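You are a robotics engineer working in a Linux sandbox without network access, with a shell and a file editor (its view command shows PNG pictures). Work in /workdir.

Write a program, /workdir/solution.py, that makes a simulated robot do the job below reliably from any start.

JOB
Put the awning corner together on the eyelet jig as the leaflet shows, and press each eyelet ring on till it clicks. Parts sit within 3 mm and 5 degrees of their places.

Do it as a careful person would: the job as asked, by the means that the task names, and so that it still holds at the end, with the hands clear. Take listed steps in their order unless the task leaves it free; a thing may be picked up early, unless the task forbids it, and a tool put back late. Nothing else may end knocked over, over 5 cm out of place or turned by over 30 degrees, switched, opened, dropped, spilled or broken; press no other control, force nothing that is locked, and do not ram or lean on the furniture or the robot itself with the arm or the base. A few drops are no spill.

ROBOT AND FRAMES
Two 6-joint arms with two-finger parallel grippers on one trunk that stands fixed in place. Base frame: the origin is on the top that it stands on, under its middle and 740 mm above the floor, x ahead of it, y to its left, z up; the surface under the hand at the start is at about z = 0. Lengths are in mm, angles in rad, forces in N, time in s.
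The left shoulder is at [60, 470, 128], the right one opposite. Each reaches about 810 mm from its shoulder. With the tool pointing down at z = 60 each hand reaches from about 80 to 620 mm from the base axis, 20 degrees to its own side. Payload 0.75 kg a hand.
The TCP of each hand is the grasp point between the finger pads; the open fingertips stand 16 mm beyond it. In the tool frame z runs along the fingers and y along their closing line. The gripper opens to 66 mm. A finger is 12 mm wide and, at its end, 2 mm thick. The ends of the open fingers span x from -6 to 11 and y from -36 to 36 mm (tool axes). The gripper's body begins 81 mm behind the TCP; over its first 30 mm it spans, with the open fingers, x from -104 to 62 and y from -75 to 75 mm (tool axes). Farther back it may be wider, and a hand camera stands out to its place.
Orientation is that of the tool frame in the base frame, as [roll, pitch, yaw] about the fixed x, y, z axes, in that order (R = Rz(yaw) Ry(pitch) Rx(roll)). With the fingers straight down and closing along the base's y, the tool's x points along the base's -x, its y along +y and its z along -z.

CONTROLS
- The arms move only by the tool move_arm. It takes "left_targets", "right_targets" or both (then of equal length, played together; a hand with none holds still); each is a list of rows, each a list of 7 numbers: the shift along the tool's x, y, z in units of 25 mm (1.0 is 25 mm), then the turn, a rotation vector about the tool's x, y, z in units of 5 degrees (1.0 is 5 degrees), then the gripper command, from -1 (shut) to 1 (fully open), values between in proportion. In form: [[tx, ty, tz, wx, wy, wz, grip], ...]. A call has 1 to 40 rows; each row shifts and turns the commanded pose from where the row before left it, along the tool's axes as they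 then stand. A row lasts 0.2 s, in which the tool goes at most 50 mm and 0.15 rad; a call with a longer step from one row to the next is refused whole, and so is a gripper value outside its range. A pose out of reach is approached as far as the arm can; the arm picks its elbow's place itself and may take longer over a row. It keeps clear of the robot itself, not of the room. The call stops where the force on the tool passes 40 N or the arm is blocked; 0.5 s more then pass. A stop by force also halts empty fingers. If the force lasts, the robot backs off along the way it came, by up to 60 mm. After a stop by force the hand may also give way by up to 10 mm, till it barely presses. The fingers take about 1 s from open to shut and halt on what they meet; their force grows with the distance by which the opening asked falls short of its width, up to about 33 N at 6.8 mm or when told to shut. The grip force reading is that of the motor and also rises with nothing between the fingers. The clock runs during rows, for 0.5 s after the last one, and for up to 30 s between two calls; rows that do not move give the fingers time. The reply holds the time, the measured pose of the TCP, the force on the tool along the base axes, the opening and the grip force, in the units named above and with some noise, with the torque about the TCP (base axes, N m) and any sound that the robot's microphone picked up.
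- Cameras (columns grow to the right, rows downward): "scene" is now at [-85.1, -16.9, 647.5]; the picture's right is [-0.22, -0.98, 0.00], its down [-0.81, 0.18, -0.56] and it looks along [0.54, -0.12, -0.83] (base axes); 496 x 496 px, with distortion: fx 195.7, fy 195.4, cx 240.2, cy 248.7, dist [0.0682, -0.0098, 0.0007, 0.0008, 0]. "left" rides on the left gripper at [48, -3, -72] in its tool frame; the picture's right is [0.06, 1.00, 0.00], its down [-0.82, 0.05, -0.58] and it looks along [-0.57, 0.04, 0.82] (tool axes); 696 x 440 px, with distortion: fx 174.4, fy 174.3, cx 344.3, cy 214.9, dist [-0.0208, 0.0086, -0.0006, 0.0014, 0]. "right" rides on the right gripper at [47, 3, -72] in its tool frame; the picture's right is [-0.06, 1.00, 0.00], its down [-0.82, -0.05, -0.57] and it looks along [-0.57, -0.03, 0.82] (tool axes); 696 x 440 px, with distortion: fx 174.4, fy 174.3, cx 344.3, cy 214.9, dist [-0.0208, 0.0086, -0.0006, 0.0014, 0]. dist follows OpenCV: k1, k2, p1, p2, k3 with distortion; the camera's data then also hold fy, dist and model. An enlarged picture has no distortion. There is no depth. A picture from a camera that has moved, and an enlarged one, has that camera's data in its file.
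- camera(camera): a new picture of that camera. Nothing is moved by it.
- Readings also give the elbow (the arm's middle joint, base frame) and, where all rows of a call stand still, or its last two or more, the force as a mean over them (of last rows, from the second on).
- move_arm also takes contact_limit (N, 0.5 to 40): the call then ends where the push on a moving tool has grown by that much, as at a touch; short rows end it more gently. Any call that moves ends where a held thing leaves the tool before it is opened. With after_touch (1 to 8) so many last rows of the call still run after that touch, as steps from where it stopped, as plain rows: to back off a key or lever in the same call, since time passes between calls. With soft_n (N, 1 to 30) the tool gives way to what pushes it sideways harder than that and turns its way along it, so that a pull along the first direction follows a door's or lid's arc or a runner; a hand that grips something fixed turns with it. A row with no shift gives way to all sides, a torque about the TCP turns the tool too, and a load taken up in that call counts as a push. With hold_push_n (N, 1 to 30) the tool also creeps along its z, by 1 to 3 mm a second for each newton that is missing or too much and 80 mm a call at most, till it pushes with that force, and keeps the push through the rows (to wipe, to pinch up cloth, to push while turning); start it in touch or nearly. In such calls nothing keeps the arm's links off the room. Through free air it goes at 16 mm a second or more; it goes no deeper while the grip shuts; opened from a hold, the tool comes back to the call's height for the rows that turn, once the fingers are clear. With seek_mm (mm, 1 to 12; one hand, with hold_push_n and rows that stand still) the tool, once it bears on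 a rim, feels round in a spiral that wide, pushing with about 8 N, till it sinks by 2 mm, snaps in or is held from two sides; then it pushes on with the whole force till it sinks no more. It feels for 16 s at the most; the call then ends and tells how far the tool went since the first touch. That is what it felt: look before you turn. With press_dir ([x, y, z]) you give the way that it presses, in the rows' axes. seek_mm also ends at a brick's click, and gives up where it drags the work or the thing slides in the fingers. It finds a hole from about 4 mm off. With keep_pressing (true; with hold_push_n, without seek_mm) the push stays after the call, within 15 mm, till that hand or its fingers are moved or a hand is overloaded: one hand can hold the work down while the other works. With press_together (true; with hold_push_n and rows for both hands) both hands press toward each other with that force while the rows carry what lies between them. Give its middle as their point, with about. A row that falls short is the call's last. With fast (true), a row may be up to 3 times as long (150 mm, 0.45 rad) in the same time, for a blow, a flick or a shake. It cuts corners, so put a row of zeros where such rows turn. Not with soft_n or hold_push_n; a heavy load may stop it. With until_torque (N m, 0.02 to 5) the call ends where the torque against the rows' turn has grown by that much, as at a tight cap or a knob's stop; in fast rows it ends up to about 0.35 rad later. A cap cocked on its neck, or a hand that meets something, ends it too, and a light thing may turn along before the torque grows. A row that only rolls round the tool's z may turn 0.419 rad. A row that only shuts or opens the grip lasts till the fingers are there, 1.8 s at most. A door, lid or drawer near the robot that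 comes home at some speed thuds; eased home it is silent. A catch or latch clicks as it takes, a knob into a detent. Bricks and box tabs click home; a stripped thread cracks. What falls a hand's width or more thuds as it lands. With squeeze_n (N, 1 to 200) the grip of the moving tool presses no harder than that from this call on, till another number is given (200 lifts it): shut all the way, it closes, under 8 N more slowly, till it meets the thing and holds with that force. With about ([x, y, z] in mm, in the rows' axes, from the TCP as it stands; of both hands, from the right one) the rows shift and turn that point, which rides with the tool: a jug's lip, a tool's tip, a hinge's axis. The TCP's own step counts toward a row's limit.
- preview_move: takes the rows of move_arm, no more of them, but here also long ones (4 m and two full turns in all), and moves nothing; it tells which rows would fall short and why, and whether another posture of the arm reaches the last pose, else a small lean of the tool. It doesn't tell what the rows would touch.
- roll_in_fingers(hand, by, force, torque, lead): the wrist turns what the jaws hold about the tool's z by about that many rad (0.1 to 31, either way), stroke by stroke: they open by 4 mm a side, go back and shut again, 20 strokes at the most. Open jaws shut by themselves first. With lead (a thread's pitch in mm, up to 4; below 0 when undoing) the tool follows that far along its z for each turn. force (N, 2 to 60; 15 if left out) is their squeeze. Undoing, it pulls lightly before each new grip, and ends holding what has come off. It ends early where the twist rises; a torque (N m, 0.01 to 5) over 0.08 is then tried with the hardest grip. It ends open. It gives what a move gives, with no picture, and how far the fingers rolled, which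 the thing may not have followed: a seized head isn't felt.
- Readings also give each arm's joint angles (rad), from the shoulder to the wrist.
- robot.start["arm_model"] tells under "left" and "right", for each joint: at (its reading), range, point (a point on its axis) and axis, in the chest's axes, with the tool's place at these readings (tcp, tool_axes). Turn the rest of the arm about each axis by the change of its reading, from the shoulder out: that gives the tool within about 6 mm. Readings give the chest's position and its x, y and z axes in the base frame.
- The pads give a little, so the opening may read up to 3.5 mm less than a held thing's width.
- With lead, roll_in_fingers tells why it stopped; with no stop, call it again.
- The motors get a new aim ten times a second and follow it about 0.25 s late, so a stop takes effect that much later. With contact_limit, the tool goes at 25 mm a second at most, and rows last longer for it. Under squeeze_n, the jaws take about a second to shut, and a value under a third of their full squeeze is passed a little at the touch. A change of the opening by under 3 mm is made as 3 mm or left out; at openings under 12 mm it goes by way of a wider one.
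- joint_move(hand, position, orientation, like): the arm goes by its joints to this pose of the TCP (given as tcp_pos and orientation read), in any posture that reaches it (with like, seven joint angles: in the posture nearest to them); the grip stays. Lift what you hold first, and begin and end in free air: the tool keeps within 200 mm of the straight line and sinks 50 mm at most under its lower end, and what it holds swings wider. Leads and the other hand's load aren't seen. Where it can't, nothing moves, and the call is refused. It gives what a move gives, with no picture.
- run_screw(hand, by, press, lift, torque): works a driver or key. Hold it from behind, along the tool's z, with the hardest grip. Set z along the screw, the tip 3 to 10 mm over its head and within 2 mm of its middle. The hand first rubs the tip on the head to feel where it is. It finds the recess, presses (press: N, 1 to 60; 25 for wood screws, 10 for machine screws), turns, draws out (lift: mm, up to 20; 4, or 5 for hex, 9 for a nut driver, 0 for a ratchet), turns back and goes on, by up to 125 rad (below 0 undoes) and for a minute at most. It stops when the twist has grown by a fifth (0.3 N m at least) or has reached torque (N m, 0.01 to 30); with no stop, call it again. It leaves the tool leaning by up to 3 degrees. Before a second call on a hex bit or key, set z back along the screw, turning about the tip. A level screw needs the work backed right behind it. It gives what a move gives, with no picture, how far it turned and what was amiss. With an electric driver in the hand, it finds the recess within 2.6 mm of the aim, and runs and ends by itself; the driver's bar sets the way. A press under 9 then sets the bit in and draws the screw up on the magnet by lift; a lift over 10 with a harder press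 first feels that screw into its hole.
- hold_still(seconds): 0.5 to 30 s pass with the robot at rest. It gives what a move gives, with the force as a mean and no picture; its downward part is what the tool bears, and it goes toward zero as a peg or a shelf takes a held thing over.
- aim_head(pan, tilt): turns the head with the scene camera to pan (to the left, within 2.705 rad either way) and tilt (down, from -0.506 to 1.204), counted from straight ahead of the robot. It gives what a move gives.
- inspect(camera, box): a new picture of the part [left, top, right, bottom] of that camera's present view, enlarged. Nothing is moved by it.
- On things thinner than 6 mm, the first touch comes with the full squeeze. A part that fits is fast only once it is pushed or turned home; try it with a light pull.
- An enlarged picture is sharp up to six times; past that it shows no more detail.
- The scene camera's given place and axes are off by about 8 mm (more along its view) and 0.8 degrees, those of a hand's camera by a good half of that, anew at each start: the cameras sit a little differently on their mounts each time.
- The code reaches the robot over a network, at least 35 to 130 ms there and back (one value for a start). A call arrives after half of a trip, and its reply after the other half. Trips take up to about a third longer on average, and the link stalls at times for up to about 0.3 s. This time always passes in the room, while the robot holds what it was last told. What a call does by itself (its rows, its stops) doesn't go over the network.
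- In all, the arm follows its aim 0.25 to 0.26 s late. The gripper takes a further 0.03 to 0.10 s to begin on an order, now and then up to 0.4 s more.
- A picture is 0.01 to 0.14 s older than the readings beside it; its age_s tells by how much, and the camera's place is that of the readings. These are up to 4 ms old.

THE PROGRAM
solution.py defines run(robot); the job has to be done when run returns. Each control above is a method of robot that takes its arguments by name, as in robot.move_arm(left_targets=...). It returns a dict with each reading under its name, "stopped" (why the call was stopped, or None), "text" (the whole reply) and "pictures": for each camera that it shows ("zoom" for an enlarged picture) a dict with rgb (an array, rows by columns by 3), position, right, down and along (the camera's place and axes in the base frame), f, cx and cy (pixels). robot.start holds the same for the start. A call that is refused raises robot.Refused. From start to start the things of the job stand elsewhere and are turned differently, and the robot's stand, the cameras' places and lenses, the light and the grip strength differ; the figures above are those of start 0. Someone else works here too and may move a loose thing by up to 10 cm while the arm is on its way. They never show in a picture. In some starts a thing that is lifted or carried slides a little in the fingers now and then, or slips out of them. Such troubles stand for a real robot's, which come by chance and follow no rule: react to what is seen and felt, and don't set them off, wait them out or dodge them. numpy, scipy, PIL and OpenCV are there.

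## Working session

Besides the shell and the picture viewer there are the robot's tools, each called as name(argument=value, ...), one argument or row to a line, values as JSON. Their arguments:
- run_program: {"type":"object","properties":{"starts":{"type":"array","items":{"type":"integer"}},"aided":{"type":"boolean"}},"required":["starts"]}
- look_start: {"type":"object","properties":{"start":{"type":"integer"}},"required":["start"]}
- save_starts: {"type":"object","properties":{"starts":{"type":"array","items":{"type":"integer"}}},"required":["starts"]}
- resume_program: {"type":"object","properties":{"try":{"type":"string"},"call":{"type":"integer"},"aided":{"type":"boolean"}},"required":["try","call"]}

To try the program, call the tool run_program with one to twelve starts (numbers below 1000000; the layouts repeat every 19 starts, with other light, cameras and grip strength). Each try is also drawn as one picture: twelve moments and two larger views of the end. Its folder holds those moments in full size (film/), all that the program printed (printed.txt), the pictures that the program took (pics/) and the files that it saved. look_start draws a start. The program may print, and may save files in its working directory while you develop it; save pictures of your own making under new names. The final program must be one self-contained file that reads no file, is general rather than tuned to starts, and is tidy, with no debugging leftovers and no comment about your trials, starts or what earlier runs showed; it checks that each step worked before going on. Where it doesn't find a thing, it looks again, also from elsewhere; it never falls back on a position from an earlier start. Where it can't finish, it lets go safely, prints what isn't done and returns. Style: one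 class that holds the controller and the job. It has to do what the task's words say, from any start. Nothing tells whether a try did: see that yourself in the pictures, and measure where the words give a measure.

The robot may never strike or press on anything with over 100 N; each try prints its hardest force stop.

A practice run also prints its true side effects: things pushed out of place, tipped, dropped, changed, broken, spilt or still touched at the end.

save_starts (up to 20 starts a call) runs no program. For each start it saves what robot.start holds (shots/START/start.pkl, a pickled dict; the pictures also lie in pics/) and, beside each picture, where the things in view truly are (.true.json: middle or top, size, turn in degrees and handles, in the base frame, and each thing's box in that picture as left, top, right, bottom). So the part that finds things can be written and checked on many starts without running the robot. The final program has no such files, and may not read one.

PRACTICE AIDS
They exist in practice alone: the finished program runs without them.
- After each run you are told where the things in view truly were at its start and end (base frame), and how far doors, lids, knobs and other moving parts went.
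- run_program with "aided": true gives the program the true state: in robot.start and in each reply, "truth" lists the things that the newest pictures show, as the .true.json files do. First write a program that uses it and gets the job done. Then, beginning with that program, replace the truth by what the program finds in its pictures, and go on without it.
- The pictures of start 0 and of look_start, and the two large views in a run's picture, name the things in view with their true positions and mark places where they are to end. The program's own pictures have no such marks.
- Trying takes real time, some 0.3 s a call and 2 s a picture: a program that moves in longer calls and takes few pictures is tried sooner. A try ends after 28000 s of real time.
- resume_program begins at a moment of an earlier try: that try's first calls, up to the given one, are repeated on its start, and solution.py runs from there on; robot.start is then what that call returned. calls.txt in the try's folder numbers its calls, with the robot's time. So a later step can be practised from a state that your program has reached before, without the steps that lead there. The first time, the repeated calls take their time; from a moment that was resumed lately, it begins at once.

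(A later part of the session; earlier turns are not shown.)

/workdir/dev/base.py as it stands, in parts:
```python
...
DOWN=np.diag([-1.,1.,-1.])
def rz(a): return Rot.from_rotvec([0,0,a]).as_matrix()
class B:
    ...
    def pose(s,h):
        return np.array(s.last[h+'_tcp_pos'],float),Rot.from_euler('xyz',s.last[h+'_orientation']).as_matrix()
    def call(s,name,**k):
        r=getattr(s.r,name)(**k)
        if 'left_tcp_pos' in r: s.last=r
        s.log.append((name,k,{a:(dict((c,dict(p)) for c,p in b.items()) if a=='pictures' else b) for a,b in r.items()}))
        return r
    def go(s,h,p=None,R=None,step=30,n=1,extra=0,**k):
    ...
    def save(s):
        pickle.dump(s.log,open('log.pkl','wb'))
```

View /workdir/dev/a.png

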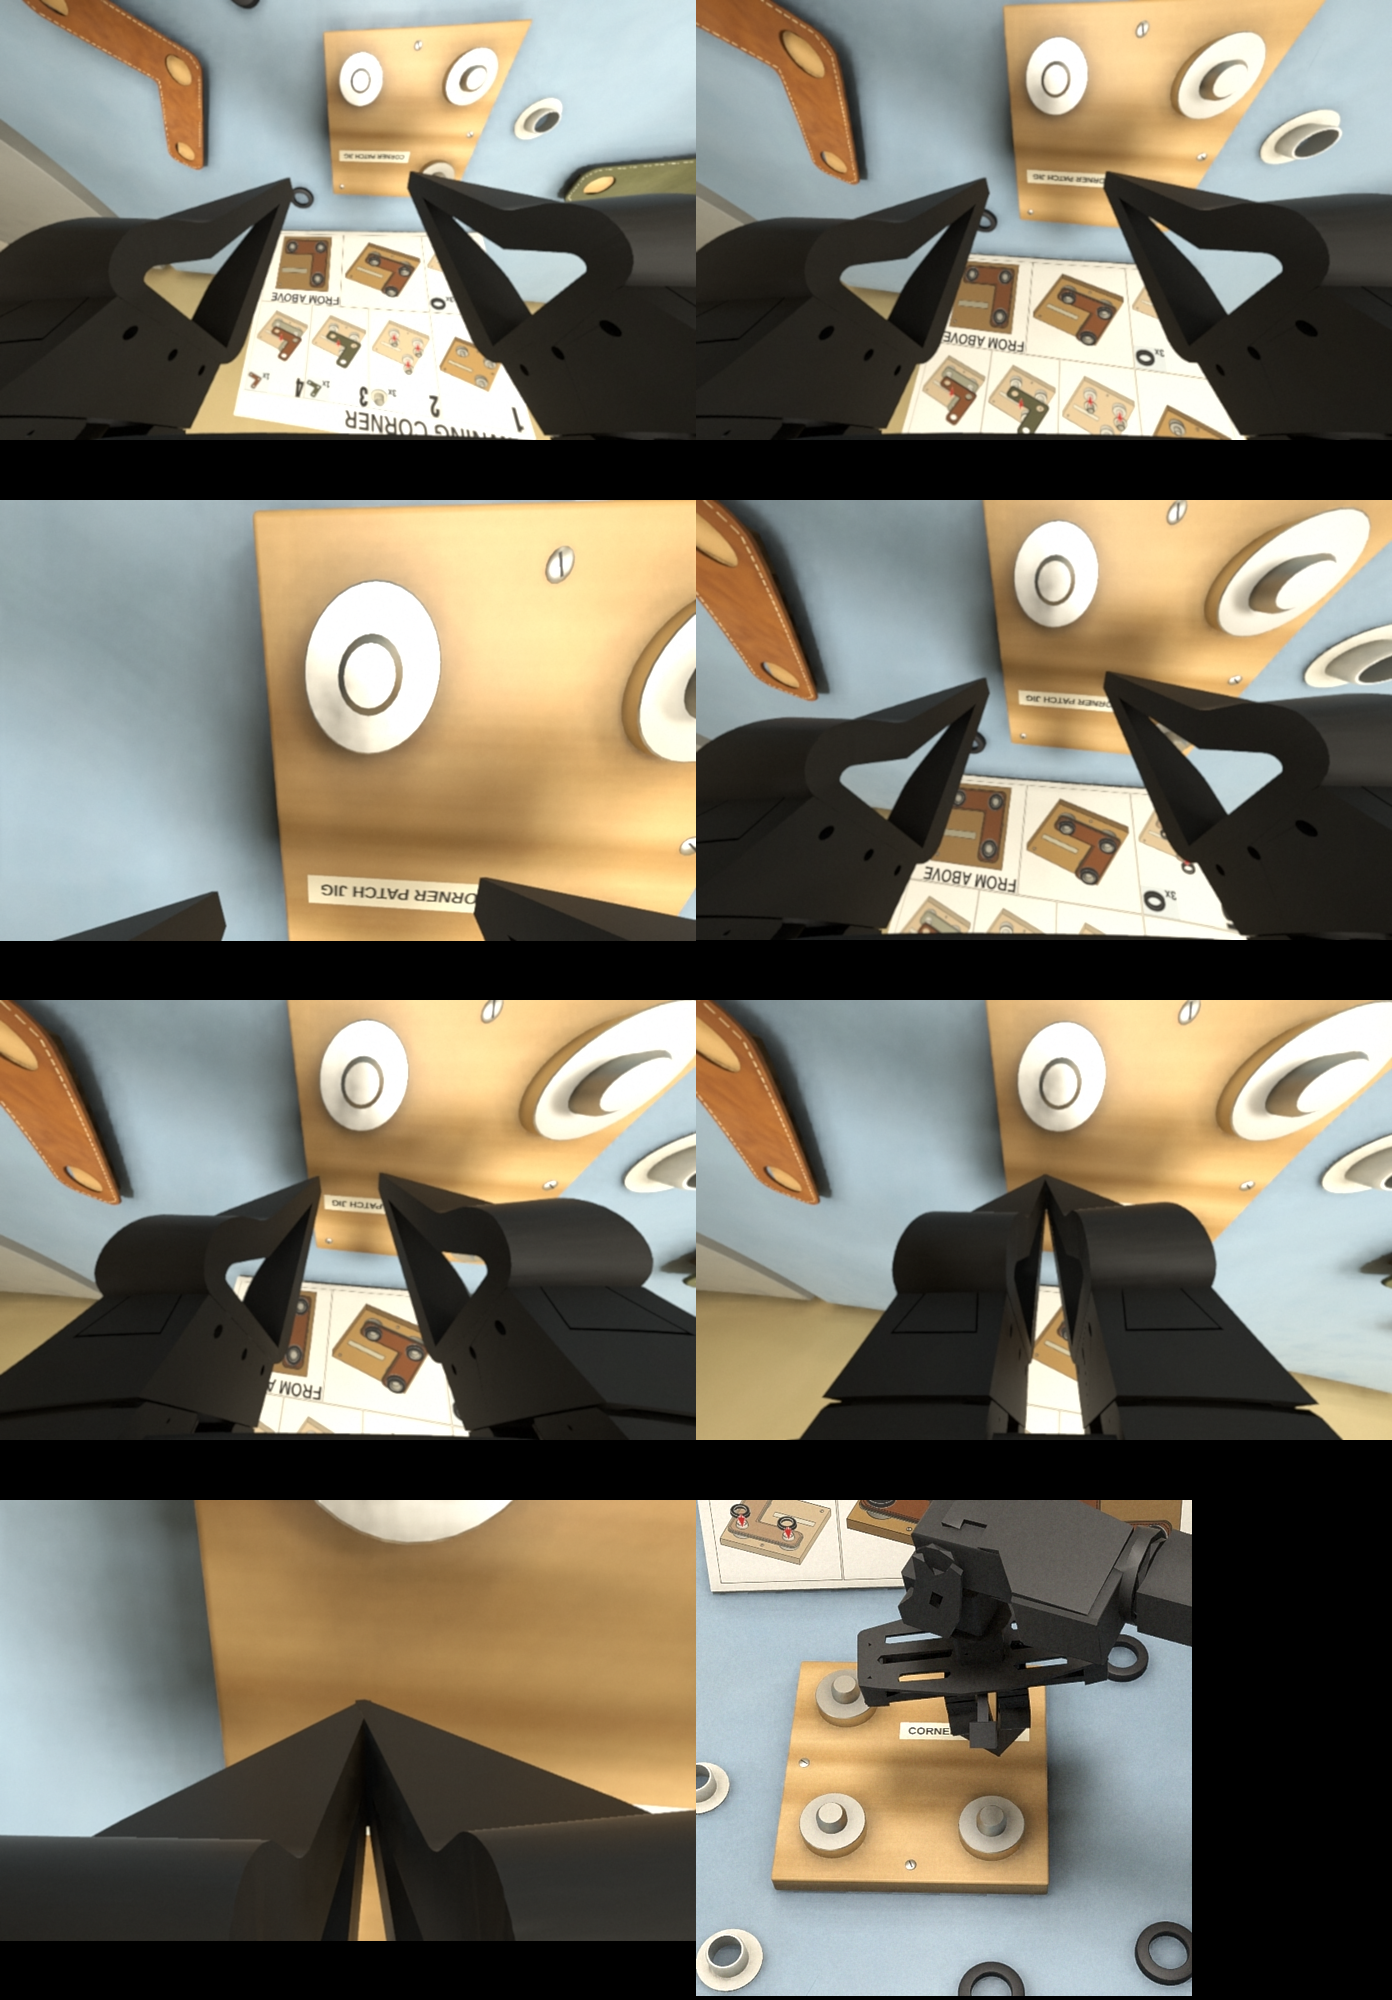

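```bash
cd /workdir; cat > dev/kin.py <<'E'
import numpy as np
from scipy.spatial.transform import Rotation as Rot
def rv(v): return Rot.from_rotvec(v).as_matrix()
def lg(R): return Rot.from_matrix(R).as_rotvec()
class Kin:
    def __init__(s,start,h):
        m=start['arm_model'][h]; i=[0,1,3,4,5,6]
        c=np.array(start['chest position'])
        s.q0=np.array(m['at'])[i]; s.pt=np.array(m['point'])[i]+c; s.ax=np.array(m['axis'])[i]
        s.ax/=np.linalg.norm(s.ax,axis=1)[:,None]
        s.rng=np.array(m['range'])[i]
        s.p0=np.array(m['tcp'])+c; s.R0=Rot.from_matrix(np.array(m['tool_axes']).T).as_matrix()
    def fk(s,q):
        R=np.eye(3);t=np.zeros(3);A=[];P=[]
        for a,p,d in zip(s.ax,s.pt,q-s.q0):
            A.append(R@a);P.append(R@p+t)
            r=rv(a*d); t=t+R@(p-r@p); R=R@r
        p=R@s.p0+t;A=np.array(A);P=np.array(P)
        return p,R@s.R0,np.vstack([np.cross(A,p-P).T,A.T])
    def ik(s,p,R,q):
        q=np.array(q,float)
        for _ in range(30):
            a,b,J=s.fk(q); e=np.r_[p-a,lg(R@b.T)]
            d=np.linalg.solve(J,e); q+=d*min(1,0.3/np.abs(d).max()) if np.abs(d).max()>0 else 0
            if np.abs(d).max()<1e-7:break
        return q
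E
cat > dev/an1.py <<'E'
import pickle,sys;sys.path.insert(0,'dev')
from kin import *
np.set_printoptions(precision=1,suppress=True,linewidth=200)
L=pickle.load(open('runs/004_start4/log.pkl','rb'));h='right'
st=L[0][2];K=Kin(st,h)
p=np.array(st[h+'_tcp_pos']);R=Rot.from_euler('xyz',st[h+'_orientation']).as_matrix()
for n,k,r in L[1:]:
    if n!='move_arm':continue
    for w in k[h+'_targets']:
        p=p+R@np.array(w[:3])*25;R=R@rv(np.radians(5)*np.array(w[3:6]))
    qr=np.array(r[h+'_joint angles'])[[0,1,3,4,5,6]]
    qc=K.ik(p,R,qr); qm=K.ik(np.array(r[h+'_tcp_pos']),Rot.from_euler('xyz',r[h+'_orientation']).as_matrix(),qr)
    J=K.fk(qr)[2]; tau=J[:3].T@np.array(r[h+'_contact_force'])/1000+J[3:].T@np.array(r[h+'_torque'])
    print(p,'qm',(qm-[1.1,.7,.6,0,1.8,1.1])*1000,'err',(qm-qc)*1000,'rd',(qr-qm)*1000,'tau',np.round(tau,2).tolist())
print(J)
E
python3 dev/an1.py
```

```text
[300.  -0. 200.] qm [-2.1  7.2 15.7 -9.1 41.8 -4.6] err [-0.7  9.2 13.1 -9.8  0.5 -2.6] rd [ 0.1 -0.2  0.3 -0.9 -0.8 -1.4] tau [0.27, 0.97, 1.75, 0.13, 1.52, -0.02]
[300.  -0. 200.] qm [ -2.7  17.2  -9.3 -14.2  55.5  -5.6] err [ -1.3  19.1 -11.9 -14.9  14.2  -3.7] rd [ 0.7 -0.2  1.3 -1.8 -0.5 -0.4] tau [-0.42, 1.14, 1.74, -0.1, 1.41, 0.03]
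[300.  -0. 200.] qm [ -2.7  17.2  -9.3 -14.2  55.5  -5.6] err [ -1.3  19.1 -11.9 -14.9  14.2  -3.7] rd [ 0.7 -0.2  1.3 -1.8 -0.5 -0.4] tau [-0.43, 0.8, 1.46, -0.11, 1.28, -0.02]
[300.  -0. 140.] qm [  -1.2  -10.8  278.1  -16.1 -188.5   -3.9] err [  0.2  45.6 -24.4 -16.7  15.8  -1.8] rd [-0.8 -0.2 -0.1  0.1 -0.5 -0.1] tau [-0.16, 0.14, -1.6, -0.1, -1.7, -0.03]
[300.  -0.  90.] qm [  -1.4  -15.7  431.5  -16.2 -350.4   -5.4] err [  0.1  28.  -15.8 -16.8  11.3  -3.2] rd [-0.6 -0.3 -0.5  0.2  0.4  1.4] tau [0.38, -0.42, -1.49, 0.12, -1.15, -0.03]
[301.  -0.  90.] qm [  -1.4  -15.2  433.3  -16.2 -352.6   -5.4] err [  1.7  26.6 -10.5 -16.8   7.5  -1.5] rd [-0.6 -0.8 -0.3  0.2 -0.4  1.4] tau [0.11, -0.02, -0.97, 0.07, -0.86, -0.0]
[302.  -0.  90.] qm [  -1.4  -16.1  435.   -16.1 -353.4   -3.4] err [  3.4  23.7  -5.3 -16.8   5.2   2.1] rd [-0.6  0.1 -0.   0.1  0.4 -0.6] tau [0.52, 0.63, 0.4, 0.24, 0.04, -0.0]
[303.  -0.  90.] qm [  -1.6  -16.4  435.2  -15.7 -349.7   -3.7] err [  4.8  21.4  -1.6 -16.4   7.3   3.5] rd [-0.4  0.4 -0.2 -0.3 -0.3 -0.3] tau [-0.16, 0.72, 1.0, -0.03, 0.51, -0.03]
[304.  -0.  90.] qm [  -1.8  -16.3  434.6  -15.7 -349.3   -3.9] err [  6.3  19.6   1.4 -16.4   6.2   5. ] rd [-0.2  0.3 -1.6 -0.3 -0.7 -0.1] tau [0.28, 0.24, 0.55, 0.13, 0.38, 0.01]
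[305.  -0.  90.] qm [  -3.7  -16.   434.1  -15.7 -349.1   -3.8] err [  6.2  17.8   4.5 -16.4   4.9   6.8] rd [-0.3 -0.  -1.1 -0.3 -0.9 -0.2] tau [-0.1, -0.08, 0.42, -0.0, 0.41, 0.03]
[306.  -0.  90.] qm [  -4.1  -16.7  431.6  -16.6 -348.6   -4.1] err [  7.4  15.1   5.6 -17.2   3.8   8.1] rd [ 0.1  0.7 -0.6  0.6  0.6  0.1] tau [0.02, 0.78, 1.54, 0.05, 0.99, 0.03]
[305.  -0.  90.] qm [  -4.2  -16.2  430.4  -16.6 -347.8   -4.2] err [  5.6  17.6   0.7 -17.2   6.1   6.4] rd [ 0.2  0.2 -0.4  0.6 -0.2  0.2] tau [-0.02, 0.28, 0.93, 0.02, 0.72, -0.01]
[304.  -0.  90.] qm [  -4.2  -15.6  429.1  -16.6 -347.1   -4.3] err [  3.9  20.2  -4.1 -17.2   8.4   4.6] rd [ 0.2 -0.4  0.9  0.6 -0.9  0.3] tau [0.22, 0.22, 0.45, 0.1, 0.33, -0.02]
[303.  -0.  90.] qm [  -4.4  -15.4  428.7  -16.1 -347.8   -4.5] err [  2.   22.4  -8.1 -16.8   9.3   2.7] rd [ 0.4 -0.6  1.3  0.1 -0.2  0.5] tau [0.55, 0.25, -0.07, 0.23, -0.17, -0.02]
[302.  -0.  90.] qm [  -3.9  -15.   428.3  -17.9 -348.7   -3.7] err [  0.9  24.8 -12.  -18.6   9.9   1.8] rd [-0.1 -1.   1.7  1.9 -1.3 -0.3] tau [-0.21, -0.04, -0.2, -0.12, -0.14, -0.06]
[301.  -0.  90.] qm [  -3.6  -15.7  433.   -17.9 -352.6   -3.3] err [ -0.5  26.  -10.9 -18.6   7.5   0.5] rd [-0.4 -0.3  0.   1.9 -0.4 -0.7] tau [0.31, -0.28, -1.33, 0.12, -1.06, -0.05]
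[300.  -0.  90.] qm [  -3.6  -15.7  433.   -17.9 -352.6   -3.3] err [ -2.2  28.  -14.4 -18.6   9.   -1.2] rd [-0.4 -0.3  0.   1.9 -0.4 -0.7] tau [0.42, -0.75, -1.3, 0.17, -0.76, -0.03]
[300.   1.  90.] qm [  -3.5  -16.2  434.2  -17.9 -353.3   -1.3] err [ -3.   23.7  -6.3 -18.5   5.4   0. ] rd [-0.5  0.2 -1.2  1.9  0.3 -2.7] tau [-0.04, -0.14, -0.5, 0.01, -0.39, -0.01]
[300.   2.  90.] qm [  -3.9  -16.2  434.2  -16.5 -351.5   -1.9] err [ -4.2  19.8   0.6 -17.2   4.1  -1.5] rd [-0.1  0.2 -1.2  0.5  0.5 -0.1] tau [-0.25, 0.41, 0.49, -0.09, 0.22, -0.09]
[300.   3.  90.] qm [  -4.   -17.   433.5  -15.6 -349.6   -1. ] err [ -5.2  15.1   6.9 -16.3   3.   -1.4] rd [ 0.   1.  -2.5 -0.4  1.6  1. ] tau [0.07, 0.68, 1.49, 0.08, 0.99, -0.02]
[300.   4.  90.] qm [  -3.9  -17.5  424.2  -16.  -343.5   -0.9] err [ -6.   10.7   4.6 -16.7   6.1  -2.2] rd [-0.1  1.5 -1.2  0.   0.5  0.9] tau [-0.21, 0.54, 1.74, -0.1, 1.32, -0.04]
[300.   5.  90.] qm [  -3.7  -12.   416.4  -16.  -341.1   -0.7] err [ -6.5  12.2   3.9 -16.7   5.3  -2.8] rd [-0.3  1.  -2.4 -0.   0.1  0.7] tau [-0.59, 0.44, 1.7, -0.19, 1.34, -0.04]
[300.   6.  90.] qm [  -2.7  -10.9  413.1  -16.  -338.9    0.2] err [ -6.4   9.4   7.6 -16.6   4.4  -2.8] rd [ 0.7 -0.1 -1.1 -0.   1.9  0.8] tau [-0.2, 0.71, 1.84, -0.08, 1.3, -0.02]
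[300.   5.  90.] qm [  -2.2  -10.5  412.4  -16.  -338.5    0.7] err [ -5.1  13.8  -0.2 -16.6   7.9  -1.4] rd [ 0.2  1.5 -1.4 -0.   1.5  0.3] tau [0.13, 0.44, 1.04, 0.06, 0.75, -0.02]
[300.   4.  90.] qm [  -2.1   -9.1  409.9  -16.  -337.4    0.7] err [ -4.2  19.1  -9.8 -16.6  12.1  -0.5] rd [ 0.1  0.1  1.1 -0.  -1.6  0.3] tau [-0.05, -0.28, -0.15, -0.02, 0.03, -0.0]
[300.   3.  90.] qm [  -1.8  -11.3  415.   -15.9 -344.9    1.2] err [ -3.   20.9 -11.6 -16.6   7.7   0.8] rd [-0.2  2.3 -4.  -0.1  1.9 -0.2] tau [0.19, -0.89, -1.07, 0.07, -0.51, -0.03]
[300.   2.  90.] qm [  -1.5  -10.7  419.4  -16.8 -348.1    1.7] err [ -1.8  25.3 -14.2 -17.5   7.6   2.1] rd [-0.5  1.7 -3.4  0.8  2.1 -0.7] tau [-0.2, -0.61, -1.13, -0.08, -0.71, -0.01]
[300.   1.  90.] qm [  -1.2  -10.2  430.5  -16.4 -353.8    2. ] err [ -0.7  29.7 -10.  -17.1   4.9   3.3] rd [-0.8  1.2 -2.5  0.4  2.8 -1. ] tau [-0.0, -0.75, -1.91, -0.0, -1.36, 0.01]
[300.  -0.  90.] qm [  -1.7   -9.8  436.8  -16.5 -356.1    1.6] err [ -0.3  34.  -10.5 -17.2   5.6   3.8] rd [-0.3  0.8 -1.8  0.5  1.1 -0.6] tau [-0.4, -0.61, -1.76, -0.19, -1.27, 0.03]
[300.  -0.  91.] qm [  -1.7  -10.2  437.5  -16.5 -356.4    1.5] err [ -0.3  34.2  -7.4 -17.2   2.3   3.7] rd [-0.3  1.2 -0.5  0.5  1.4 -0.5] tau [-0.03, -0.44, -1.63, -0.01, -1.31, 0.03]
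[300.  -0.  92.] qm [  -1.7   -9.3  435.4  -16.1 -351.5    1.4] err [ -0.3  35.6  -7.2 -16.7   4.3   3.6] rd [-0.3  0.3  1.6  0.1 -1.5 -0.4] tau [0.12, 0.5, -0.75, 0.05, -0.97, 0.01]
[300.  -0.  93.] qm [  -1.6   -9.5  435.8  -16.1 -347.3    1.5] err [ -0.2  35.9  -4.4 -16.7   5.5   3.7] rd [-0.4 -1.5  1.2  0.1 -0.7 -0.5] tau [-0.48, 0.56, -0.26, -0.18, -0.56, -0.02]
[300.  -0.  94.] qm [  -2.   -11.6  438.9  -16.6 -345.3    1.1] err [ -0.6  34.4   1.1 -17.2   4.7   3.3] rd [ 0.   0.6 -1.9  0.6  1.3 -0.1] tau [-0.27, 0.94, 0.42, -0.07, -0.12, 0.01]
[300.  -0.  95.] qm [  -1.3  -10.7  435.9  -16.6 -338.6    1.7] err [  0.1  35.8   0.5 -17.2   8.4   3.8] rd [-0.7 -0.3  1.1  0.6 -0.4 -0.7] tau [0.04, 1.16, 0.91, 0.05, 0.19, 0.0]
[300.  -0.  96.] qm [  -1.8  -12.   436.7  -15.7 -339.9    1.1] err [ -0.4  35.    3.8 -16.3   4.1   3.3] rd [-0.2  1.   0.3 -0.3  0.9 -0.1] tau [0.07, 0.86, 0.78, 0.05, 0.23, -0.01]
[300.  -0.  95.] qm [  -1.7  -11.8  435.1  -16.6 -338.9    1.3] err [ -0.3  34.6  -0.2 -17.2   8.    3.5] rd [-0.3 -0.2 -0.1  0.6 -0.1 -0.3] tau [0.26, 0.4, 0.4, 0.15, 0.11, 0.01]
[300.  -0.  94.] qm [  -1.7  -11.8  435.3  -16.5 -341.4    1.4] err [ -0.3  34.2  -2.5 -17.2   8.5   3.5] rd [-0.3 -0.2 -0.3  0.5  0.4 -0.4] tau [-0.32, 0.31, -0.48, -0.13, -0.58, -0.01]
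[300.  -0.  93.] qm [  -1.8  -11.8  434.2  -16.1 -343.4    1.2] err [ -0.4  33.6  -6.  -16.7   9.4   3.3] rd [-0.2 -0.2  0.8  0.1 -0.6 -0.2] tau [0.24, -0.08, -1.16, 0.08, -1.01, -0.01]
[300.  -0.  92.] qm [  -1.9  -13.2  436.6  -16.1 -348.9    1.2] err [ -0.5  31.7  -6.  -16.7   6.9   3.4] rd [-0.1  1.2 -1.6  0.1  0.9 -0.2] tau [0.05, -0.08, -1.24, 0.03, -1.07, -0.01]
[300.  -0.  91.] qm [  -1.9  -13.2  436.6  -16.9 -351.5    1.4] err [ -0.5  31.1  -8.4 -17.6   7.2   3.5] rd [-0.1  1.2 -1.6  0.9  1.5 -0.4] tau [0.16, -0.24, -1.14, 0.09, -0.9, 0.02]
[300.  -0.  90.] qm [  -1.9  -13.3  441.1  -16.  -357.7    1.3] err [ -0.5  30.5  -6.2 -16.7   3.9   3.5] rd [-0.1  1.3 -3.1  0.   0.7 -0.3] tau [-0.23, -0.28, -1.37, -0.09, -1.11, -0.01]
[300.  -0.  90.] qm [  -1.3  -13.5  448.9  -16.9 -363.6    2.2] err [  0.1  30.3   1.6 -17.6  -1.9   4.4] rd [-0.7  1.5 -1.9  0.9  1.6 -1.2] tau [-0.42, -0.26, -1.5, -0.17, -1.22, -0.0]
[300.  -0.  90.] qm [  -1.2  -15.1  451.2  -16.9 -364.2    2.3] err [  0.2  28.6   3.9 -17.6  -2.6   4.5] rd [-0.8  1.1 -4.2  0.9  2.2 -1.3] tau [-0.16, 0.21, -0.38, -0.07, -0.48, -0.01]
[300.  -0.  90.] qm [  -1.6  -13.4  447.4  -16.1 -359.5    1.7] err [ -0.2  30.4   0.1 -16.7   2.2   3.9] rd [-0.4 -0.6 -0.4  0.1 -0.5 -0.7] tau [-0.37, -0.41, -0.95, -0.17, -0.68, 0.02]
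[300.  -0.  90.] qm [  -1.9  -15.1  449.5  -15.2 -357.2    1.2] err [ -0.5  28.7   2.2 -15.9   4.4   3.3] rd [-0.1  1.1 -2.5 -0.8  0.2 -0.2] tau [-0.28, 1.12, 0.68, -0.09, 0.01, 0.04]
[[-466.3  -24.4 -113.  -176.5  -90.5   -0. ]
 [ 242.1  -47.8 -220.9   89.7 -177.9   -0.1]
 [   0.  -525.4 -289.2   -3.2    6.9    0. ]
 [   0.    -0.9   -0.9    0.4   -0.9   -0. ]
 [   0.     0.5    0.5    0.9    0.5   -0. ]
 [   1.     0.    -0.    -0.2   -0.    -1. ]]
```

```bash
cd /workdir; cat > dev/e2.py <<'E'
def run(robot):
    b=B(robot); h='right'
    def show(t):
        r=b.last;print('   ',t,r['time_s'],r[h+'_tcp_pos'],r[h+'_orientation'],r[h+'_joint angles'],r[h+'_contact_force'],r[h+'_torque'])
    show('s')
    print(robot.preview_move(right_targets=[[0,0,0,0,0,0,1]]))
    print(robot.preview_move(right_targets=[[-40,0,0,0,0,0,1]]))
    b.go(h);show('z')
    b.go(h,[300,0,120],DOWN);show('m')
    for i in range(6): b.call('hold_still',seconds=0.5);show('h')
    for i in range(8): b.go(h);show('z')
    for i in range(4): b.go(h,extra=4);show('z5')
    for st in (30,30,30,5,5,5,2,2):
        b.go(h,[300,0,150]);show('up')
        b.go(h,[300,0,120],step=st);show('dn')
        b.call('hold_still',seconds=1);show('h')
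    r=b.call('joint_move',hand=h,position=[300,0,150],orientation=[np.pi,0,np.pi]);show('jm');print(r['text'])
    b.go(h);show('z')
    b.save()
E
cat dev/base.py dev/e2.py > solution.py
```

```text
(no output)
```

run_program(
  starts=[4],
)

```text
start 4: the program ran to its end; ended at 58 s after 48 calls; force stops 0; side effects: none; picture: runs/005_start4/film.png
truly, at the start (base frame, mm): canvas corner patch middle [430.0, 387.0, 16.0], turned -83.0 degrees; leather wear strip middle [270.0, -298.0, 16.0], turned -120.0 degrees; eyelet barrel middle [304.0, 210.0, 9.0], turned -61.0 degrees; eyelet barrel middle [170.0, 168.0, 9.0], turned 23.0 degrees; eyelet barrel middle [273.0, 407.0, 9.0], turned -19.0 degrees; eyelet ring middle [432.0, -106.0, 4.0], turned -132.0 degrees; eyelet ring middle [148.0, -7.0, 4.0], turned -173.0 degrees; eyelet ring middle [179.0, -125.0, 4.0], turned 57.0 degrees; batten rest middle [270.0, -300.0, 7.0], turned -120.0 degrees; batten rest middle [432.0, 385.0, 7.0], turned -83.0 degrees
truly, at the end (base frame, mm): canvas corner patch middle [430.0, 387.0, 16.0], turned -83.0 degrees; leather wear strip middle [270.0, -298.0, 16.0], turned -120.0 degrees; eyelet barrel middle [304.0, 210.0, 9.0], turned -61.0 degrees; eyelet barrel middle [170.0, 168.0, 9.0], turned 23.0 degrees; eyelet barrel middle [273.0, 407.0, 9.0], turned -19.0 degrees; eyelet ring middle [432.0, -106.0, 4.0], turned -132.0 degrees; eyelet ring middle [148.0, -7.0, 4.0], turned -173.0 degrees; eyelet ring middle [179.0, -125.0, 4.0], turned 57.0 degrees; batten rest middle [270.0, -300.0, 7.0], turned -120.0 degrees; leaflet middle [601.0, 26.0, 133.0], turned -86.0 degrees; batten rest middle [432.0, 385.0, 7.0], turned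 -83.0 degrees
.7] [-0.02, 0.02, 0.02]
39 right cmd [300.   0. 150.] err [  1.5  -3.3 -12.8] rot [-1.87 -0.    0.03] F [-1.9, -3.6, -2.3] gap 65.9 0.1 t 45.7 None []
    up 45.7 [301.5, -3.3, 137.2] [-3.109, 0.0, -3.141] [1.1, 0.661, 0.0, 0.88, -0.014, 1.63, 1.098] [-1.9, -3.6, -2.3] [0.02, -0.02, 0.02]
40 right cmd [300.   0. 120.] err [ 2.8 -0.6 -7.2] rot [-1.18 -0.4   0.09] F [1.8, 3.3, 0.6] gap 65.9 0.0 t 49.3 None []
    dn 49.3 [302.8, -0.6, 112.8] [-3.121, 0.007, -3.14] [1.1, 0.665, 0.0, 0.955, -0.014, 1.538, 1.098] [1.8, 3.3, 0.6] [-0.02, 0.01, 0.01]
    h 50.8 [302.7, -0.8, 112.1] [-3.119, 0.005, -3.14] [1.1, 0.665, 0.0, 0.956, -0.014, 1.536, 1.098] [1.6, 2.9, 0.9] [-0.01, 0.01, 0.0]
42 right cmd [300.   0. 150.] err [  1.9  -2.7 -10.9] rot [-1.7  -0.11 -0.04] F [-1.8, -4.9, -0.8] gap 65.9 0.1 t 51.6 None []
    up 51.6 [301.9, -2.7, 139.1] [-3.112, 0.002, 3.141] [1.1, 0.661, 0.0, 0.874, -0.014, 1.632, 1.098] [-1.8, -4.9, -0.8] [0.02, -0.01, 0.01]
43 right cmd [300.   0. 120.] err [ 2.8 -0.5 -6.9] rot [-1.18 -0.4   0.09] F [1.6, 3.0, 2.2] gap 65.9 0.0 t 55.1 None []
    dn 55.1 [302.8, -0.5, 113.1] [-3.121, 0.007, -3.14] [1.1, 0.665, 0.0, 0.953, -0.014, 1.538, 1.098] [1.6, 3.0, 2.2] [-0.05, 0.03, 0.03]
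    h 56.7 [302.8, -0.6, 112.8] [-3.121, 0.007, -3.14] [1.1, 0.665, 0.0, 0.955, -0.014, 1.538, 1.098] [1.9, 3.3, 1.6] [-0.02, 0.03, 0.0]
    jm 57.5 [299.0, -3.0, 136.2] [-3.11, -0.012, -3.141] [1.1, 0.661, 0.0, 0.883, -0.003, 1.63, 1.098] [-3.0, -4.0, -1.9] [0.03, -0.01, -0.01]
time_s: 57.5
left_tcp_pos: [250.0, 335.9, 345.1]
left_orientation: [3.133, -0.016, 3.14]
left_contact_force: [-0.2, 0.7, 0.3]
left_torque: [-0.02, 0.01, -0.01]
left_finger_gap: 65.9
left_gripper_force: 0.0
left_joint angles: [0.613, -0.332, 0.0, 1.513, 0.003, 1.977, 0.611]
left_elbow: [26.0, 494.1, 431.0]
right_tcp_pos: [299.0, -3.0, 136.2]
right_orientation: [-3.11, -0.012, -3.141]
right_contact_force: [-3.0, -4.0, -1.9]
right_torque: [0.03, -0.01, -0.01]
right_finger_gap: 65.9
right_gripper_force: 0.2
right_joint angles: [1.1, 0.661, 0.0, 0.883, -0.003, 1.63, 1.098]
right_elbow: [165.0, -263.9, 328.0]
chest position: [0.1, 0.1, 128.1]
chest axes: [[1.0, 0.0, 0.0], [0.0, 1.0, 0.0], [0.0, 0.0, 1.0]]
head pan, tilt: [0.016, 1.012]
46 right cmd [300.   0. 120.] err [-1.1 -3.  16.4] rot [-1.81  0.69  0.04] F [-3.2, -3.3, -1.8] gap 65.9 0.0 t 58.3 None []
    z 58.3 [298.9, -3.0, 136.4] [-3.11, -0.012, -3.141] [1.1, 0.663, 0.0, 0.881, -0.002, 1.63, 1.098] [-3.2, -3.3, -1.8] [0.02, -0.08, 0.0]
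```

```bash
cd /workdir; d=$(ls -d runs/* | tail -1); grep -v "right cmd" $d/printed.txt | cut -c1-600
```

```text
    s 0.0 [394.5, -470.6, 202.1] [3.14, -0.019, 3.135] [-0.002, -0.065, 0.0, 1.735, 0.002, 1.492, 0.003] [-0.6, -0.3, 0.2] [0.02, 0.01, 0.0]
{'stopped': None, 'text': 'every row is in reach', 'every row is in reach': '', 'pictures': {}}
{'stopped': None, 'text': 'right hand would fall short: row 1 (row 1: the arm is stretched; short by 799.0 mm and 0.0 rad; no clear posture reaches the last pose from here)', 'right hand would fall short': 'row 1 (row 1: the arm is stretched; short by 799.0 mm and 0.0 rad; no clear posture reaches the last pose from here)', 'pictures': {}}
    z 0.9 [394.5, -470.6, 202.1] [3.14, -0.021, 3.135] [-0.002, -0.065, 0.0, 1.735, 0.002, 1.492, 0.003] [0.8, 0.4, -0.4] [-0.01, -0.03, -0.02]
    m 4.8 [301.4, -4.4, 113.1] [-3.117, 0.004, -3.138] [1.098, 0.651, 0.0, 0.979, -0.012, 1.532, 1.094] [-1.9, -5.5, -0.8] [0.04, 0.05, 0.01]
    h 5.9 [301.8, -3.0, 113.2] [-3.119, 0.004, -3.14] [1.098, 0.656, 0.0, 0.97, -0.012, 1.534, 1.096] [-2.9, -6.1, -1.7] [0.09, 0.02, 0.04]
    h 6.9 [301.9, -2.9, 113.2] [-3.119, 0.004, -3.14] [1.098, 0.656, 0.0, 0.97, -0.012, 1.534, 1.096] [-2.7, -5.5, -1.7] [0.05, 0.03, 0.01]
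    h 8.0 [301.9, -2.8, 113.3] [-3.119, 0.004, -3.14] [1.098, 0.656, 0.0, 0.969, -0.012, 1.534, 1.096] [-2.8, -5.2, -1.9] [0.05, 0.0, 0.01]
    h 9.0 [302.0, -2.7, 113.3] [-3.119, 0.004, -3.14] [1.098, 0.656, 0.0, 0.969, -0.014, 1.534, 1.096] [-2.4, -5.2, 0.2] [0.04, -0.01, 0.05]
    h 10.1 [302.0, -2.6, 113.4] [-3.119, 0.004, -3.14] [1.098, 0.656, 0.0, 0.969, -0.014, 1.534, 1.096] [-2.7, -4.5, -0.4] [0.03, 0.0, 0.02]
    h 11.1 [302.0, -2.5, 113.4] [-3.119, 0.004, -3.14] [1.098, 0.658, 0.0, 0.967, -0.014, 1.534, 1.096] [-1.9, -5.2, -0.2] [0.02, 0.03, 0.05]
    z 11.8 [302.3, -2.5, 113.3] [-3.119, 0.005, -3.14] [1.098, 0.658, 0.0, 0.967, -0.014, 1.534, 1.096] [-2.1, -3.6, -0.6] [0.03, 0.03, 0.05]
    z 12.6 [302.3, -2.4, 113.3] [-3.119, 0.005, -3.14] [1.098, 0.658, 0.0, 0.967, -0.014, 1.534, 1.096] [-2.3, -4.8, -1.2] [0.04, 0.03, -0.01]
    z 13.4 [302.3, -2.4, 113.3] [-3.121, 0.005, -3.14] [1.098, 0.658, 0.0, 0.967, -0.014, 1.534, 1.096] [-1.8, -4.2, -0.2] [0.06, 0.04, 0.06]
    z 14.1 [302.3, -2.3, 113.3] [-3.121, 0.005, -3.14] [1.098, 0.658, 0.0, 0.967, -0.014, 1.536, 1.096] [-2.0, -3.9, 0.3] [0.03, 0.02, 0.04]
    z 14.9 [302.3, -2.3, 113.4] [-3.121, 0.005, -3.14] [1.098, 0.658, 0.0, 0.965, -0.014, 1.536, 1.096] [-2.0, -3.4, -1.1] [0.03, 0.01, 0.02]
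    z 15.6 [302.4, -2.2, 113.3] [-3.121, 0.005, -3.14] [1.098, 0.658, 0.0, 0.965, -0.014, 1.536, 1.096] [-1.7, -3.8, -0.5] [0.05, 0.0, 0.02]
    z 16.4 [302.4, -2.2, 113.3] [-3.121, 0.005, -3.14] [1.098, 0.658, 0.0, 0.965, -0.014, 1.536, 1.096] [-1.3, -4.0, -0.1] [0.02, -0.01, 0.08]
    z 17.1 [302.4, -2.1, 113.3] [-3.121, 0.005, -3.14] [1.098, 0.658, 0.0, 0.965, -0.014, 1.536, 1.096] [-1.8, -3.1, 0.9] [0.01, 0.04, 0.05]
    z5 18.7 [302.4, -2.1, 113.3] [-3.121, 0.005, -3.14] [1.098, 0.658, 0.0, 0.965, -0.014, 1.536, 1.096] [-1.5, -2.9, 0.8] [0.02, -0.01, 0.03]
    z5 20.2 [302.4, -2.0, 113.3] [-3.121, 0.005, -3.14] [1.098, 0.66, 0.0, 0.963, -0.014, 1.536, 1.096] [-1.8, -2.7, -1.0] [0.03, 0.03, 0.01]
    z5 22.0 [302.4, -2.0, 113.4] [-3.121, 0.005, -3.14] [1.098, 0.66, 0.0, 0.963, -0.014, 1.536, 1.096] [-1.4, -3.0, -0.6] [0.03, 0.0, 0.02]
    z5 23.5 [302.4, -2.0, 113.3] [-3.121, 0.005, -3.14] [1.098, 0.66, 0.0, 0.963, -0.014, 1.536, 1.096] [-0.4, -1.5, -0.7] [0.02, -0.02, -0.02]
    up 24.3 [302.0, -2.8, 142.3] [-3.117, 0.003, 3.141] [1.098, 0.658, 0.0, 0.871, -0.014, 1.634, 1.096] [-2.9, -6.2, -1.2] [0.0, 0.0, 0.02]
    dn 25.1 [303.1, -0.5, 115.8] [-3.126, 0.009, -3.14] [1.098, 0.661, 0.0, 0.951, -0.014, 1.539, 1.096] [1.8, 1.6, 1.7] [0.0, 0.05, 0.02]
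    h 26.6 [303.1, -0.7, 114.6] [-3.124, 0.007, -3.14] [1.098, 0.661, 0.0, 0.956, -0.014, 1.538, 1.096] [1.2, 2.0, 1.3] [-0.04, 0.01, 0.01]
    up 27.4 [301.8, -2.7, 141.0] [-3.115, 0.003, 3.142] [1.098, 0.658, 0.0, 0.874, -0.014, 1.632, 1.096] [-2.6, -6.0, -1.2] [0.04, 0.0, 0.03]
    dn 28.1 [303.1, -0.3, 116.2] [-3.126, 0.009, -3.14] [1.098, 0.661, 0.0, 0.949, -0.014, 1.541, 1.096] [1.4, 1.6, 0.9] [-0.01, 0.01, 0.01]
    h 29.7 [303.1, -0.8, 115.0] [-3.124, 0.007, -3.14] [1.098, 0.661, 0.0, 0.955, -0.014, 1.538, 1.096] [1.1, 2.4, 1.1] [-0.03, 0.02, -0.02]
    up 30.4 [302.1, -2.7, 142.4] [-3.117, 0.003, -3.141] [1.098, 0.658, 0.0, 0.869, -0.014, 1.635, 1.098] [-1.7, -5.5, -2.2] [0.05, 0.01, 0.02]
    dn 31.2 [303.5, 0.2, 117.1] [-3.128, 0.009, -3.14] [1.098, 0.661, 0.0, 0.946, -0.014, 1.543, 1.096] [1.2, 1.9, 1.4] [0.0, -0.01, 0.01]
    h 32.8 [303.5, -0.2, 115.7] [-3.126, 0.009, -3.14] [1.098, 0.661, 0.0, 0.951, -0.014, 1.539, 1.096] [0.1, 1.2, 0.8] [-0.06, 0.05, 0.01]
    up 33.5 [302.2, -2.4, 142.4] [-3.117, 0.004, 3.141] [1.098, 0.658, 0.0, 0.867, -0.014, 1.635, 1.098] [-2.5, -5.3, -2.1] [0.04, 0.04, 0.04]
    dn 35.3 [303.0, -0.7, 113.9] [-3.122, 0.007, -3.14] [1.098, 0.663, 0.0, 0.955, -0.014, 1.538, 1.098] [1.1, 2.7, 1.4] [-0.04, 0.05, 0.06]
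    h 36.8 [302.9, -0.9, 113.6] [-3.122, 0.007, -3.14] [1.098, 0.663, 0.0, 0.955, -0.014, 1.538, 1.098] [1.9, 2.5, 1.7] [0.01, 0.0, 0.03]
    up 37.6 [302.1, -2.7, 140.6] [-3.116, 0.004, -3.141] [1.098, 0.66, 0.0, 0.871, -0.014, 1.632, 1.098] [-2.3, -5.7, -1.8] [0.02, 0.02, 0.02]
    dn 39.4 [303.3, -0.1, 114.7] [-3.124, 0.008, -3.14] [1.098, 0.663, 0.0, 0.951, -0.014, 1.539, 1.098] [0.7, 2.5, 1.7] [-0.04, 0.02, 0.02]
    h 40.9 [303.2, -0.3, 114.3] [-3.124, 0.007, -3.14] [1.1, 0.663, 0.0, 0.951, -0.014, 1.539, 1.098] [2.0, 2.9, 0.7] [-0.04, 0.01, 0.04]
    up 41.6 [302.0, -2.1, 142.0] [-3.117, 0.005, -3.141] [1.098, 0.66, 0.0, 0.866, -0.014, 1.634, 1.098] [-3.5, -5.9, -0.4] [0.06, 0.03, 0.01]
    dn 43.4 [302.7, -0.6, 112.1] [-3.119, 0.005, -3.14] [1.1, 0.665, 0.0, 0.956, -0.014, 1.538, 1.098] [2.4, 3.9, 0.2] [-0.02, 0.04, 0.02]
    h 45.0 [302.6, -0.7, 111.8] [-3.119, 0.005, -3.14] [1.1, 0.665, 0.0, 0.958, -0.014, 1.536, 1.098] [1.4, 2.7, 0.7] [-0.02, 0.02, 0.02]
    up 45.7 [301.5, -3.3, 137.2] [-3.109, 0.0, -3.141] [1.1, 0.661, 0.0, 0.88, -0.014, 1.63, 1.098] [-1.9, -3.6, -2.3] [0.02, -0.02, 0.02]
    dn 49.3 [302.8, -0.6, 112.8] [-3.121, 0.007, -3.14] [1.1, 0.665, 0.0, 0.955, -0.014, 1.538, 1.098] [1.8, 3.3, 0.6] [-0.02, 0.01, 0.01]
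    h 50.8 [302.7, -0.8, 112.1] [-3.119, 0.005, -3.14] [1.1, 0.665, 0.0, 0.956, -0.014, 1.536, 1.098] [1.6, 2.9, 0.9] [-0.01, 0.01, 0.0]
    up 51.6 [301.9, -2.7, 139.1] [-3.112, 0.002, 3.141] [1.1, 0.661, 0.0, 0.874, -0.014, 1.632, 1.098] [-1.8, -4.9, -0.8] [0.02, -0.01, 0.01]
    dn 55.1 [302.8, -0.5, 113.1] [-3.121, 0.007, -3.14] [1.1, 0.665, 0.0, 0.953, -0.014, 1.538, 1.098] [1.6, 3.0, 2.2] [-0.05, 0.03, 0.03]
    h 56.7 [302.8, -0.6, 112.8] [-3.121, 0.007, -3.14] [1.1, 0.665, 0.0, 0.955, -0.014, 1.538, 1.098] [1.9, 3.3, 1.6] [-0.02, 0.03, 0.0]
    jm 57.5 [299.0, -3.0, 136.2] [-3.11, -0.012, -3.141] [1.1, 0.661, 0.0, 0.883, -0.003, 1.63, 1.098] [-3.0, -4.0, -1.9] [0.03, -0.01, -0.01]
time_s: 57.5
left_tcp_pos: [250.0, 335.9, 345.1]
left_orientation: [3.133, -0.016, 3.14]
left_contact_force: [-0.2, 0.7, 0.3]
left_torque: [-0.02, 0.01, -0.01]
left_finger_gap: 65.9
left_gripper_force: 0.0
left_joint angles: [0.613, -0.332, 0.0, 1.513, 0.003, 1.977, 0.611]
left_elbow: [26.0, 494.1, 431.0]
right_tcp_pos: [299.0, -3.0, 136.2]
right_orientation: [-3.11, -0.012, -3.141]
right_contact_force: [-3.0, -4.0, -1.9]
right_torque: [0.03, -0.01, -0.01]
right_finger_gap: 65.9
right_gripper_force: 0.2
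right_joint angles: [1.1, 0.661, 0.0, 0.883, -0.003, 1.63, 1.098]
right_elbow: [165.0, -263.9, 328.0]
chest position: [0.1, 0.1, 128.1]
chest axes: [[1.0, 0.0, 0.0], [0.0, 1.0, 0.0], [0.0, 0.0, 1.0]]
head pan, tilt: [0.016, 1.012]
    z 58.3 [298.9, -3.0, 136.4] [-3.11, -0.012, -3.141] [1.1, 0.663, 0.0, 0.881, -0.002, 1.63, 1.098] [-3.2, -3.3, -1.8] [0.02, -0.08, 0.0]
```

```bash
cd /workdir; cat > dev/e3.py <<'E'
def run(robot):
    b=B(robot)
    def zoom(h,P,rad):
        p,R=b.pose(h)
        c=robot.start['pictures'][h]; p0=np.array(robot.start[h+'_tcp_pos']);R0=Rot.from_euler('xyz',robot.start[h+'_orientation']).as_matrix()
        C=R@R0.T@np.c_[c['right'],c['down'],c['along']]; o=p+R@R0.T@(c['position']-p0)
        v=C.T@(np.array(P)-o); u=c['f']*v[:2]/v[2]+[c['cx'],c['cy']]; r=c['f']*rad/v[2]
        box=[max(0,u[0]-1.58*r),max(0,u[1]-r),min(696,u[0]+1.58*r),min(440,u[1]+r)]
        b.call('inspect',camera=h,box=[int(x) for x in box])
    def ry(a): return Rot.from_rotvec([0,np.radians(a),0]).as_matrix()
    h='right'
    for p,yaw,t in (([280,-300,170],0,0),([330,-300,120],0,0),([330,-290,120],40,0),([200,-130,150],0,0),([420,-100,150],0,0),([330,0,200],0,0),([330,0,130],-40,0),([330,0,130],40,0),([300,30,130],80,0),([300,0,130],-80,0)):
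        b.go(h,p,rz(np.radians(yaw))@ry(t)@DOWN,extra=2); b.call('camera',camera=h)
    b.go(h,[200,-50,110],ry(-25)@DOWN,extra=2); b.call('camera',camera=h); zoom(h,[225,-55,25],50)
    b.go(h,[170,-40,70],ry(-40)@DOWN,extra=2); b.call('camera',camera=h); zoom(h,[225,-55,25],50)
    b.go(h,[170,-125,90],DOWN,extra=2); b.go(h,[179,-125,60],DOWN,extra=2); b.call('camera',camera=h); zoom(h,[179,-125,4],45)
    b.go(h,[150,-125,55],ry(-30)@DOWN,extra=2); b.call('camera',camera=h); zoom(h,[179,-125,4],45)
    b.go(h,[200,-200,150],DOWN);b.go(h,[350,-420,200],DOWN)
    h='left'
    for p,yaw,t in (([450,380,170],0,0),([480,380,120],0,0),([450,380,120],-40,0),([280,300,170],0,0),([200,160,150],0,0),([330,0,200],0,0),([330,0,130],-40,0),([330,0,130],40,0),([300,0,130],80,0),([300,-30,130],-80,0)):
        b.go(h,p,rz(np.radians(yaw))@ry(t)@DOWN,extra=2); b.call('camera',camera=h)
    b.go(h,[304,210,110],DOWN,extra=2);b.go(h,[304,210,65],DOWN,extra=2); b.call('camera',camera=h); zoom(h,[304,210,8],45)
    b.go(h,[270,210,60],ry(-35)@DOWN,extra=2); b.call('camera',camera=h); zoom(h,[304,210,8],45)
    b.go(h,[304,210,110],DOWN);b.go(h,[380,380,110],DOWN)
    b.go(h,[330,380,60],ry(-35)@DOWN,extra=2); b.call('camera',camera=h); zoom(h,[365,400,8],70)
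    b.go(h,[330,380,150],DOWN)
    b.save()
E
cat dev/base.py dev/e3.py > solution.py
```

```text
(no output)
```

run_program(
  starts=[4],
)

```text
start 4: the program ran to its end; ended at 84 s after 68 calls; force stops 0; side effects: none; picture: runs/006_start4/film.png
truly, at the start (base frame, mm): canvas corner patch middle [430.0, 387.0, 16.0], turned -83.0 degrees; leather wear strip middle [270.0, -298.0, 16.0], turned -120.0 degrees; eyelet barrel middle [304.0, 210.0, 9.0], turned -61.0 degrees; eyelet barrel middle [170.0, 168.0, 9.0], turned 23.0 degrees; eyelet barrel middle [273.0, 407.0, 9.0], turned -19.0 degrees; eyelet ring middle [432.0, -106.0, 4.0], turned -132.0 degrees; eyelet ring middle [148.0, -7.0, 4.0], turned -173.0 degrees; eyelet ring middle [179.0, -125.0, 4.0], turned 57.0 degrees; batten rest middle [270.0, -300.0, 7.0], turned -120.0 degrees; batten rest middle [432.0, 385.0, 7.0], turned -83.0 degrees
truly, at the end (base frame, mm): canvas corner patch middle [430.0, 387.0, 16.0], turned -83.0 degrees; leather wear strip middle [270.0, -298.0, 16.0], turned -120.0 degrees; eyelet barrel middle [304.0, 210.0, 9.0], turned -61.0 degrees; eyelet barrel middle [170.0, 168.0, 9.0], turned 23.0 degrees; eyelet barrel middle [273.0, 407.0, 9.0], turned -19.0 degrees; eyelet ring middle [432.0, -106.0, 4.0], turned -132.0 degrees; eyelet ring middle [148.0, -7.0, 4.0], turned -173.0 degrees; eyelet ring middle [179.0, -125.0, 4.0], turned 57.0 degrees; batten rest middle [432.0, 385.0, 7.0], turned -83.0 degrees; batten rest middle [270.0, -300.0, 7.0], turned -120.0 degrees; leaflet middle [601.0, 26.0, 133.0], turned -86.0 degrees
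.97  0.2 ] F [0.4, 0.8, 2.3] gap 65.9 0.1 t 35.5 None []
31 right cmd [ 150. -125.   55.] err [ 6.3 -3.3 -3.2] rot [-0.03 -0.71 -0.22] F [-0.3, 0.5, 1.3] gap 65.9 0.0 t 37.5 None []
34 right cmd [ 200. -200.  150.] err [  2.7  -6.4 -11.7] rot [-1.98 -0.51 -0.1 ] F [0.1, -0.7, -2.2] gap 65.9 0.2 t 39.2 None []
35 right cmd [ 350. -420.  200.] err [-1.5 -2.1 -4.2] rot [-0.38  0.   -0.09] F [-3.0, -0.2, -1.9] gap 65.9 0.0 t 41.8 None []
36 left cmd [450. 380. 170.] err [-3.5 -2.1 -1.1] rot [-0.03  0.8   0.09] F [-3.7, 0.4, -1.0] gap 65.9 0.1 t 44.5 None []
38 left cmd [480. 380. 120.] err [-3.6 -2.2 -1.6] rot [-0.03  0.8  -0.03] F [-3.5, 0.1, 0.4] gap 65.9 0.0 t 45.9 None []
40 left cmd [450. 380. 120.] err [ 1.4  1.  -5.9] rot [-0.01  1.2   0.38] F [4.4, -0.1, -0.5] gap 65.9 0.0 t 48.2 None []
42 left cmd [280. 300. 170.] err [ 2.2 -0.8 -1.6] rot [ 0.03  0.11 -0.32] F [2.7, -1.8, 1.5] gap 65.9 0.0 t 50.6 None []
44 left cmd [200. 160. 150.] err [ 0.8  5.  -2.6] rot [ 0.72  0.11 -0.09] F [-0.7, 3.4, -0.5] gap 65.9 0.1 t 52.8 None []
46 left cmd [330.   0. 200.] err [-2.9  0.9 -6.2] rot [ 1.01  0.4  -0.09] F [-1.8, 4.6, -0.4] gap 65.9 0.0 t 55.5 None []
48 left cmd [330.   0. 130.] err [ -1.1  -0.8 -13.6] rot [1.6  0.53 0.19] F [2.7, -5.2, 0.0] gap 65.9 0.0 t 57.7 None []
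50 left cmd [330.   0. 130.] err [ -0.8  -0.8 -12.3] rot [ 1.52  0.37 -0.48] F [2.7, -4.4, 0.7] gap 65.9 0.0 t 61.1 None []
52 left cmd [300.   0. 130.] err [  3.5   0.8 -14.4] rot [1.57 0.63 0.03] F [2.7, -6.0, 0.5] gap 65.9 0.1 t 63.3 None []
54 left cmd [300. -30. 130.] err [ 2.2  3.  -4.7] rot [ 1.06 -0.07  0.61] F [-4.0, 6.9, -1.2] gap 65.9 0.1 t 69.1 None []
56 left cmd [304. 210. 110.] err [ 0.4 -0.5 -4.4] rot [ 0.67  0.4  -0.38] F [3.6, -3.4, 0.1] gap 65.9 0.0 t 72.5 None []
57 left cmd [304. 210.  65.] err [ 0.7 -1.1  2.8] rot [-0.21 -0.29 -0.38] F [0.8, -0.1, 0.9] gap 65.9 0.1 t 73.9 None []
60 left cmd [270. 210.  60.] err [ 1.7  1.2 -2.6] rot [0.64 0.11 0.13] F [1.3, -3.6, -0.8] gap 65.9 0.0 t 76.2 None []
63 left cmd [304. 210. 110.] err [-2.4  2.  -2.3] rot [ 0.49 -0.11 -0.09] F [-2.6, 1.8, -1.0] gap 65.9 0.1 t 78.2 None []
64 left cmd [380. 380. 110.] err [-3.5 -0.4 -4.1] rot [0.03 0.8  0.09] F [-1.9, -0.1, -0.2] gap 65.9 0.1 t 80.1 None []
65 left cmd [330. 380.  60.] err [ 2.4  1.1 -0.9] rot [0.17 0.22 0.21] F [4.1, -1.2, 0.4] gap 65.9 0.1 t 82.3 None []
68 left cmd [330. 380. 150.] err [-2.5 -0.2 -3.2] rot [-0.09  0.11 -0.21] F [-3.2, -0.1, -0.7] gap 65.9 0.1 t 84.2 None []
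```

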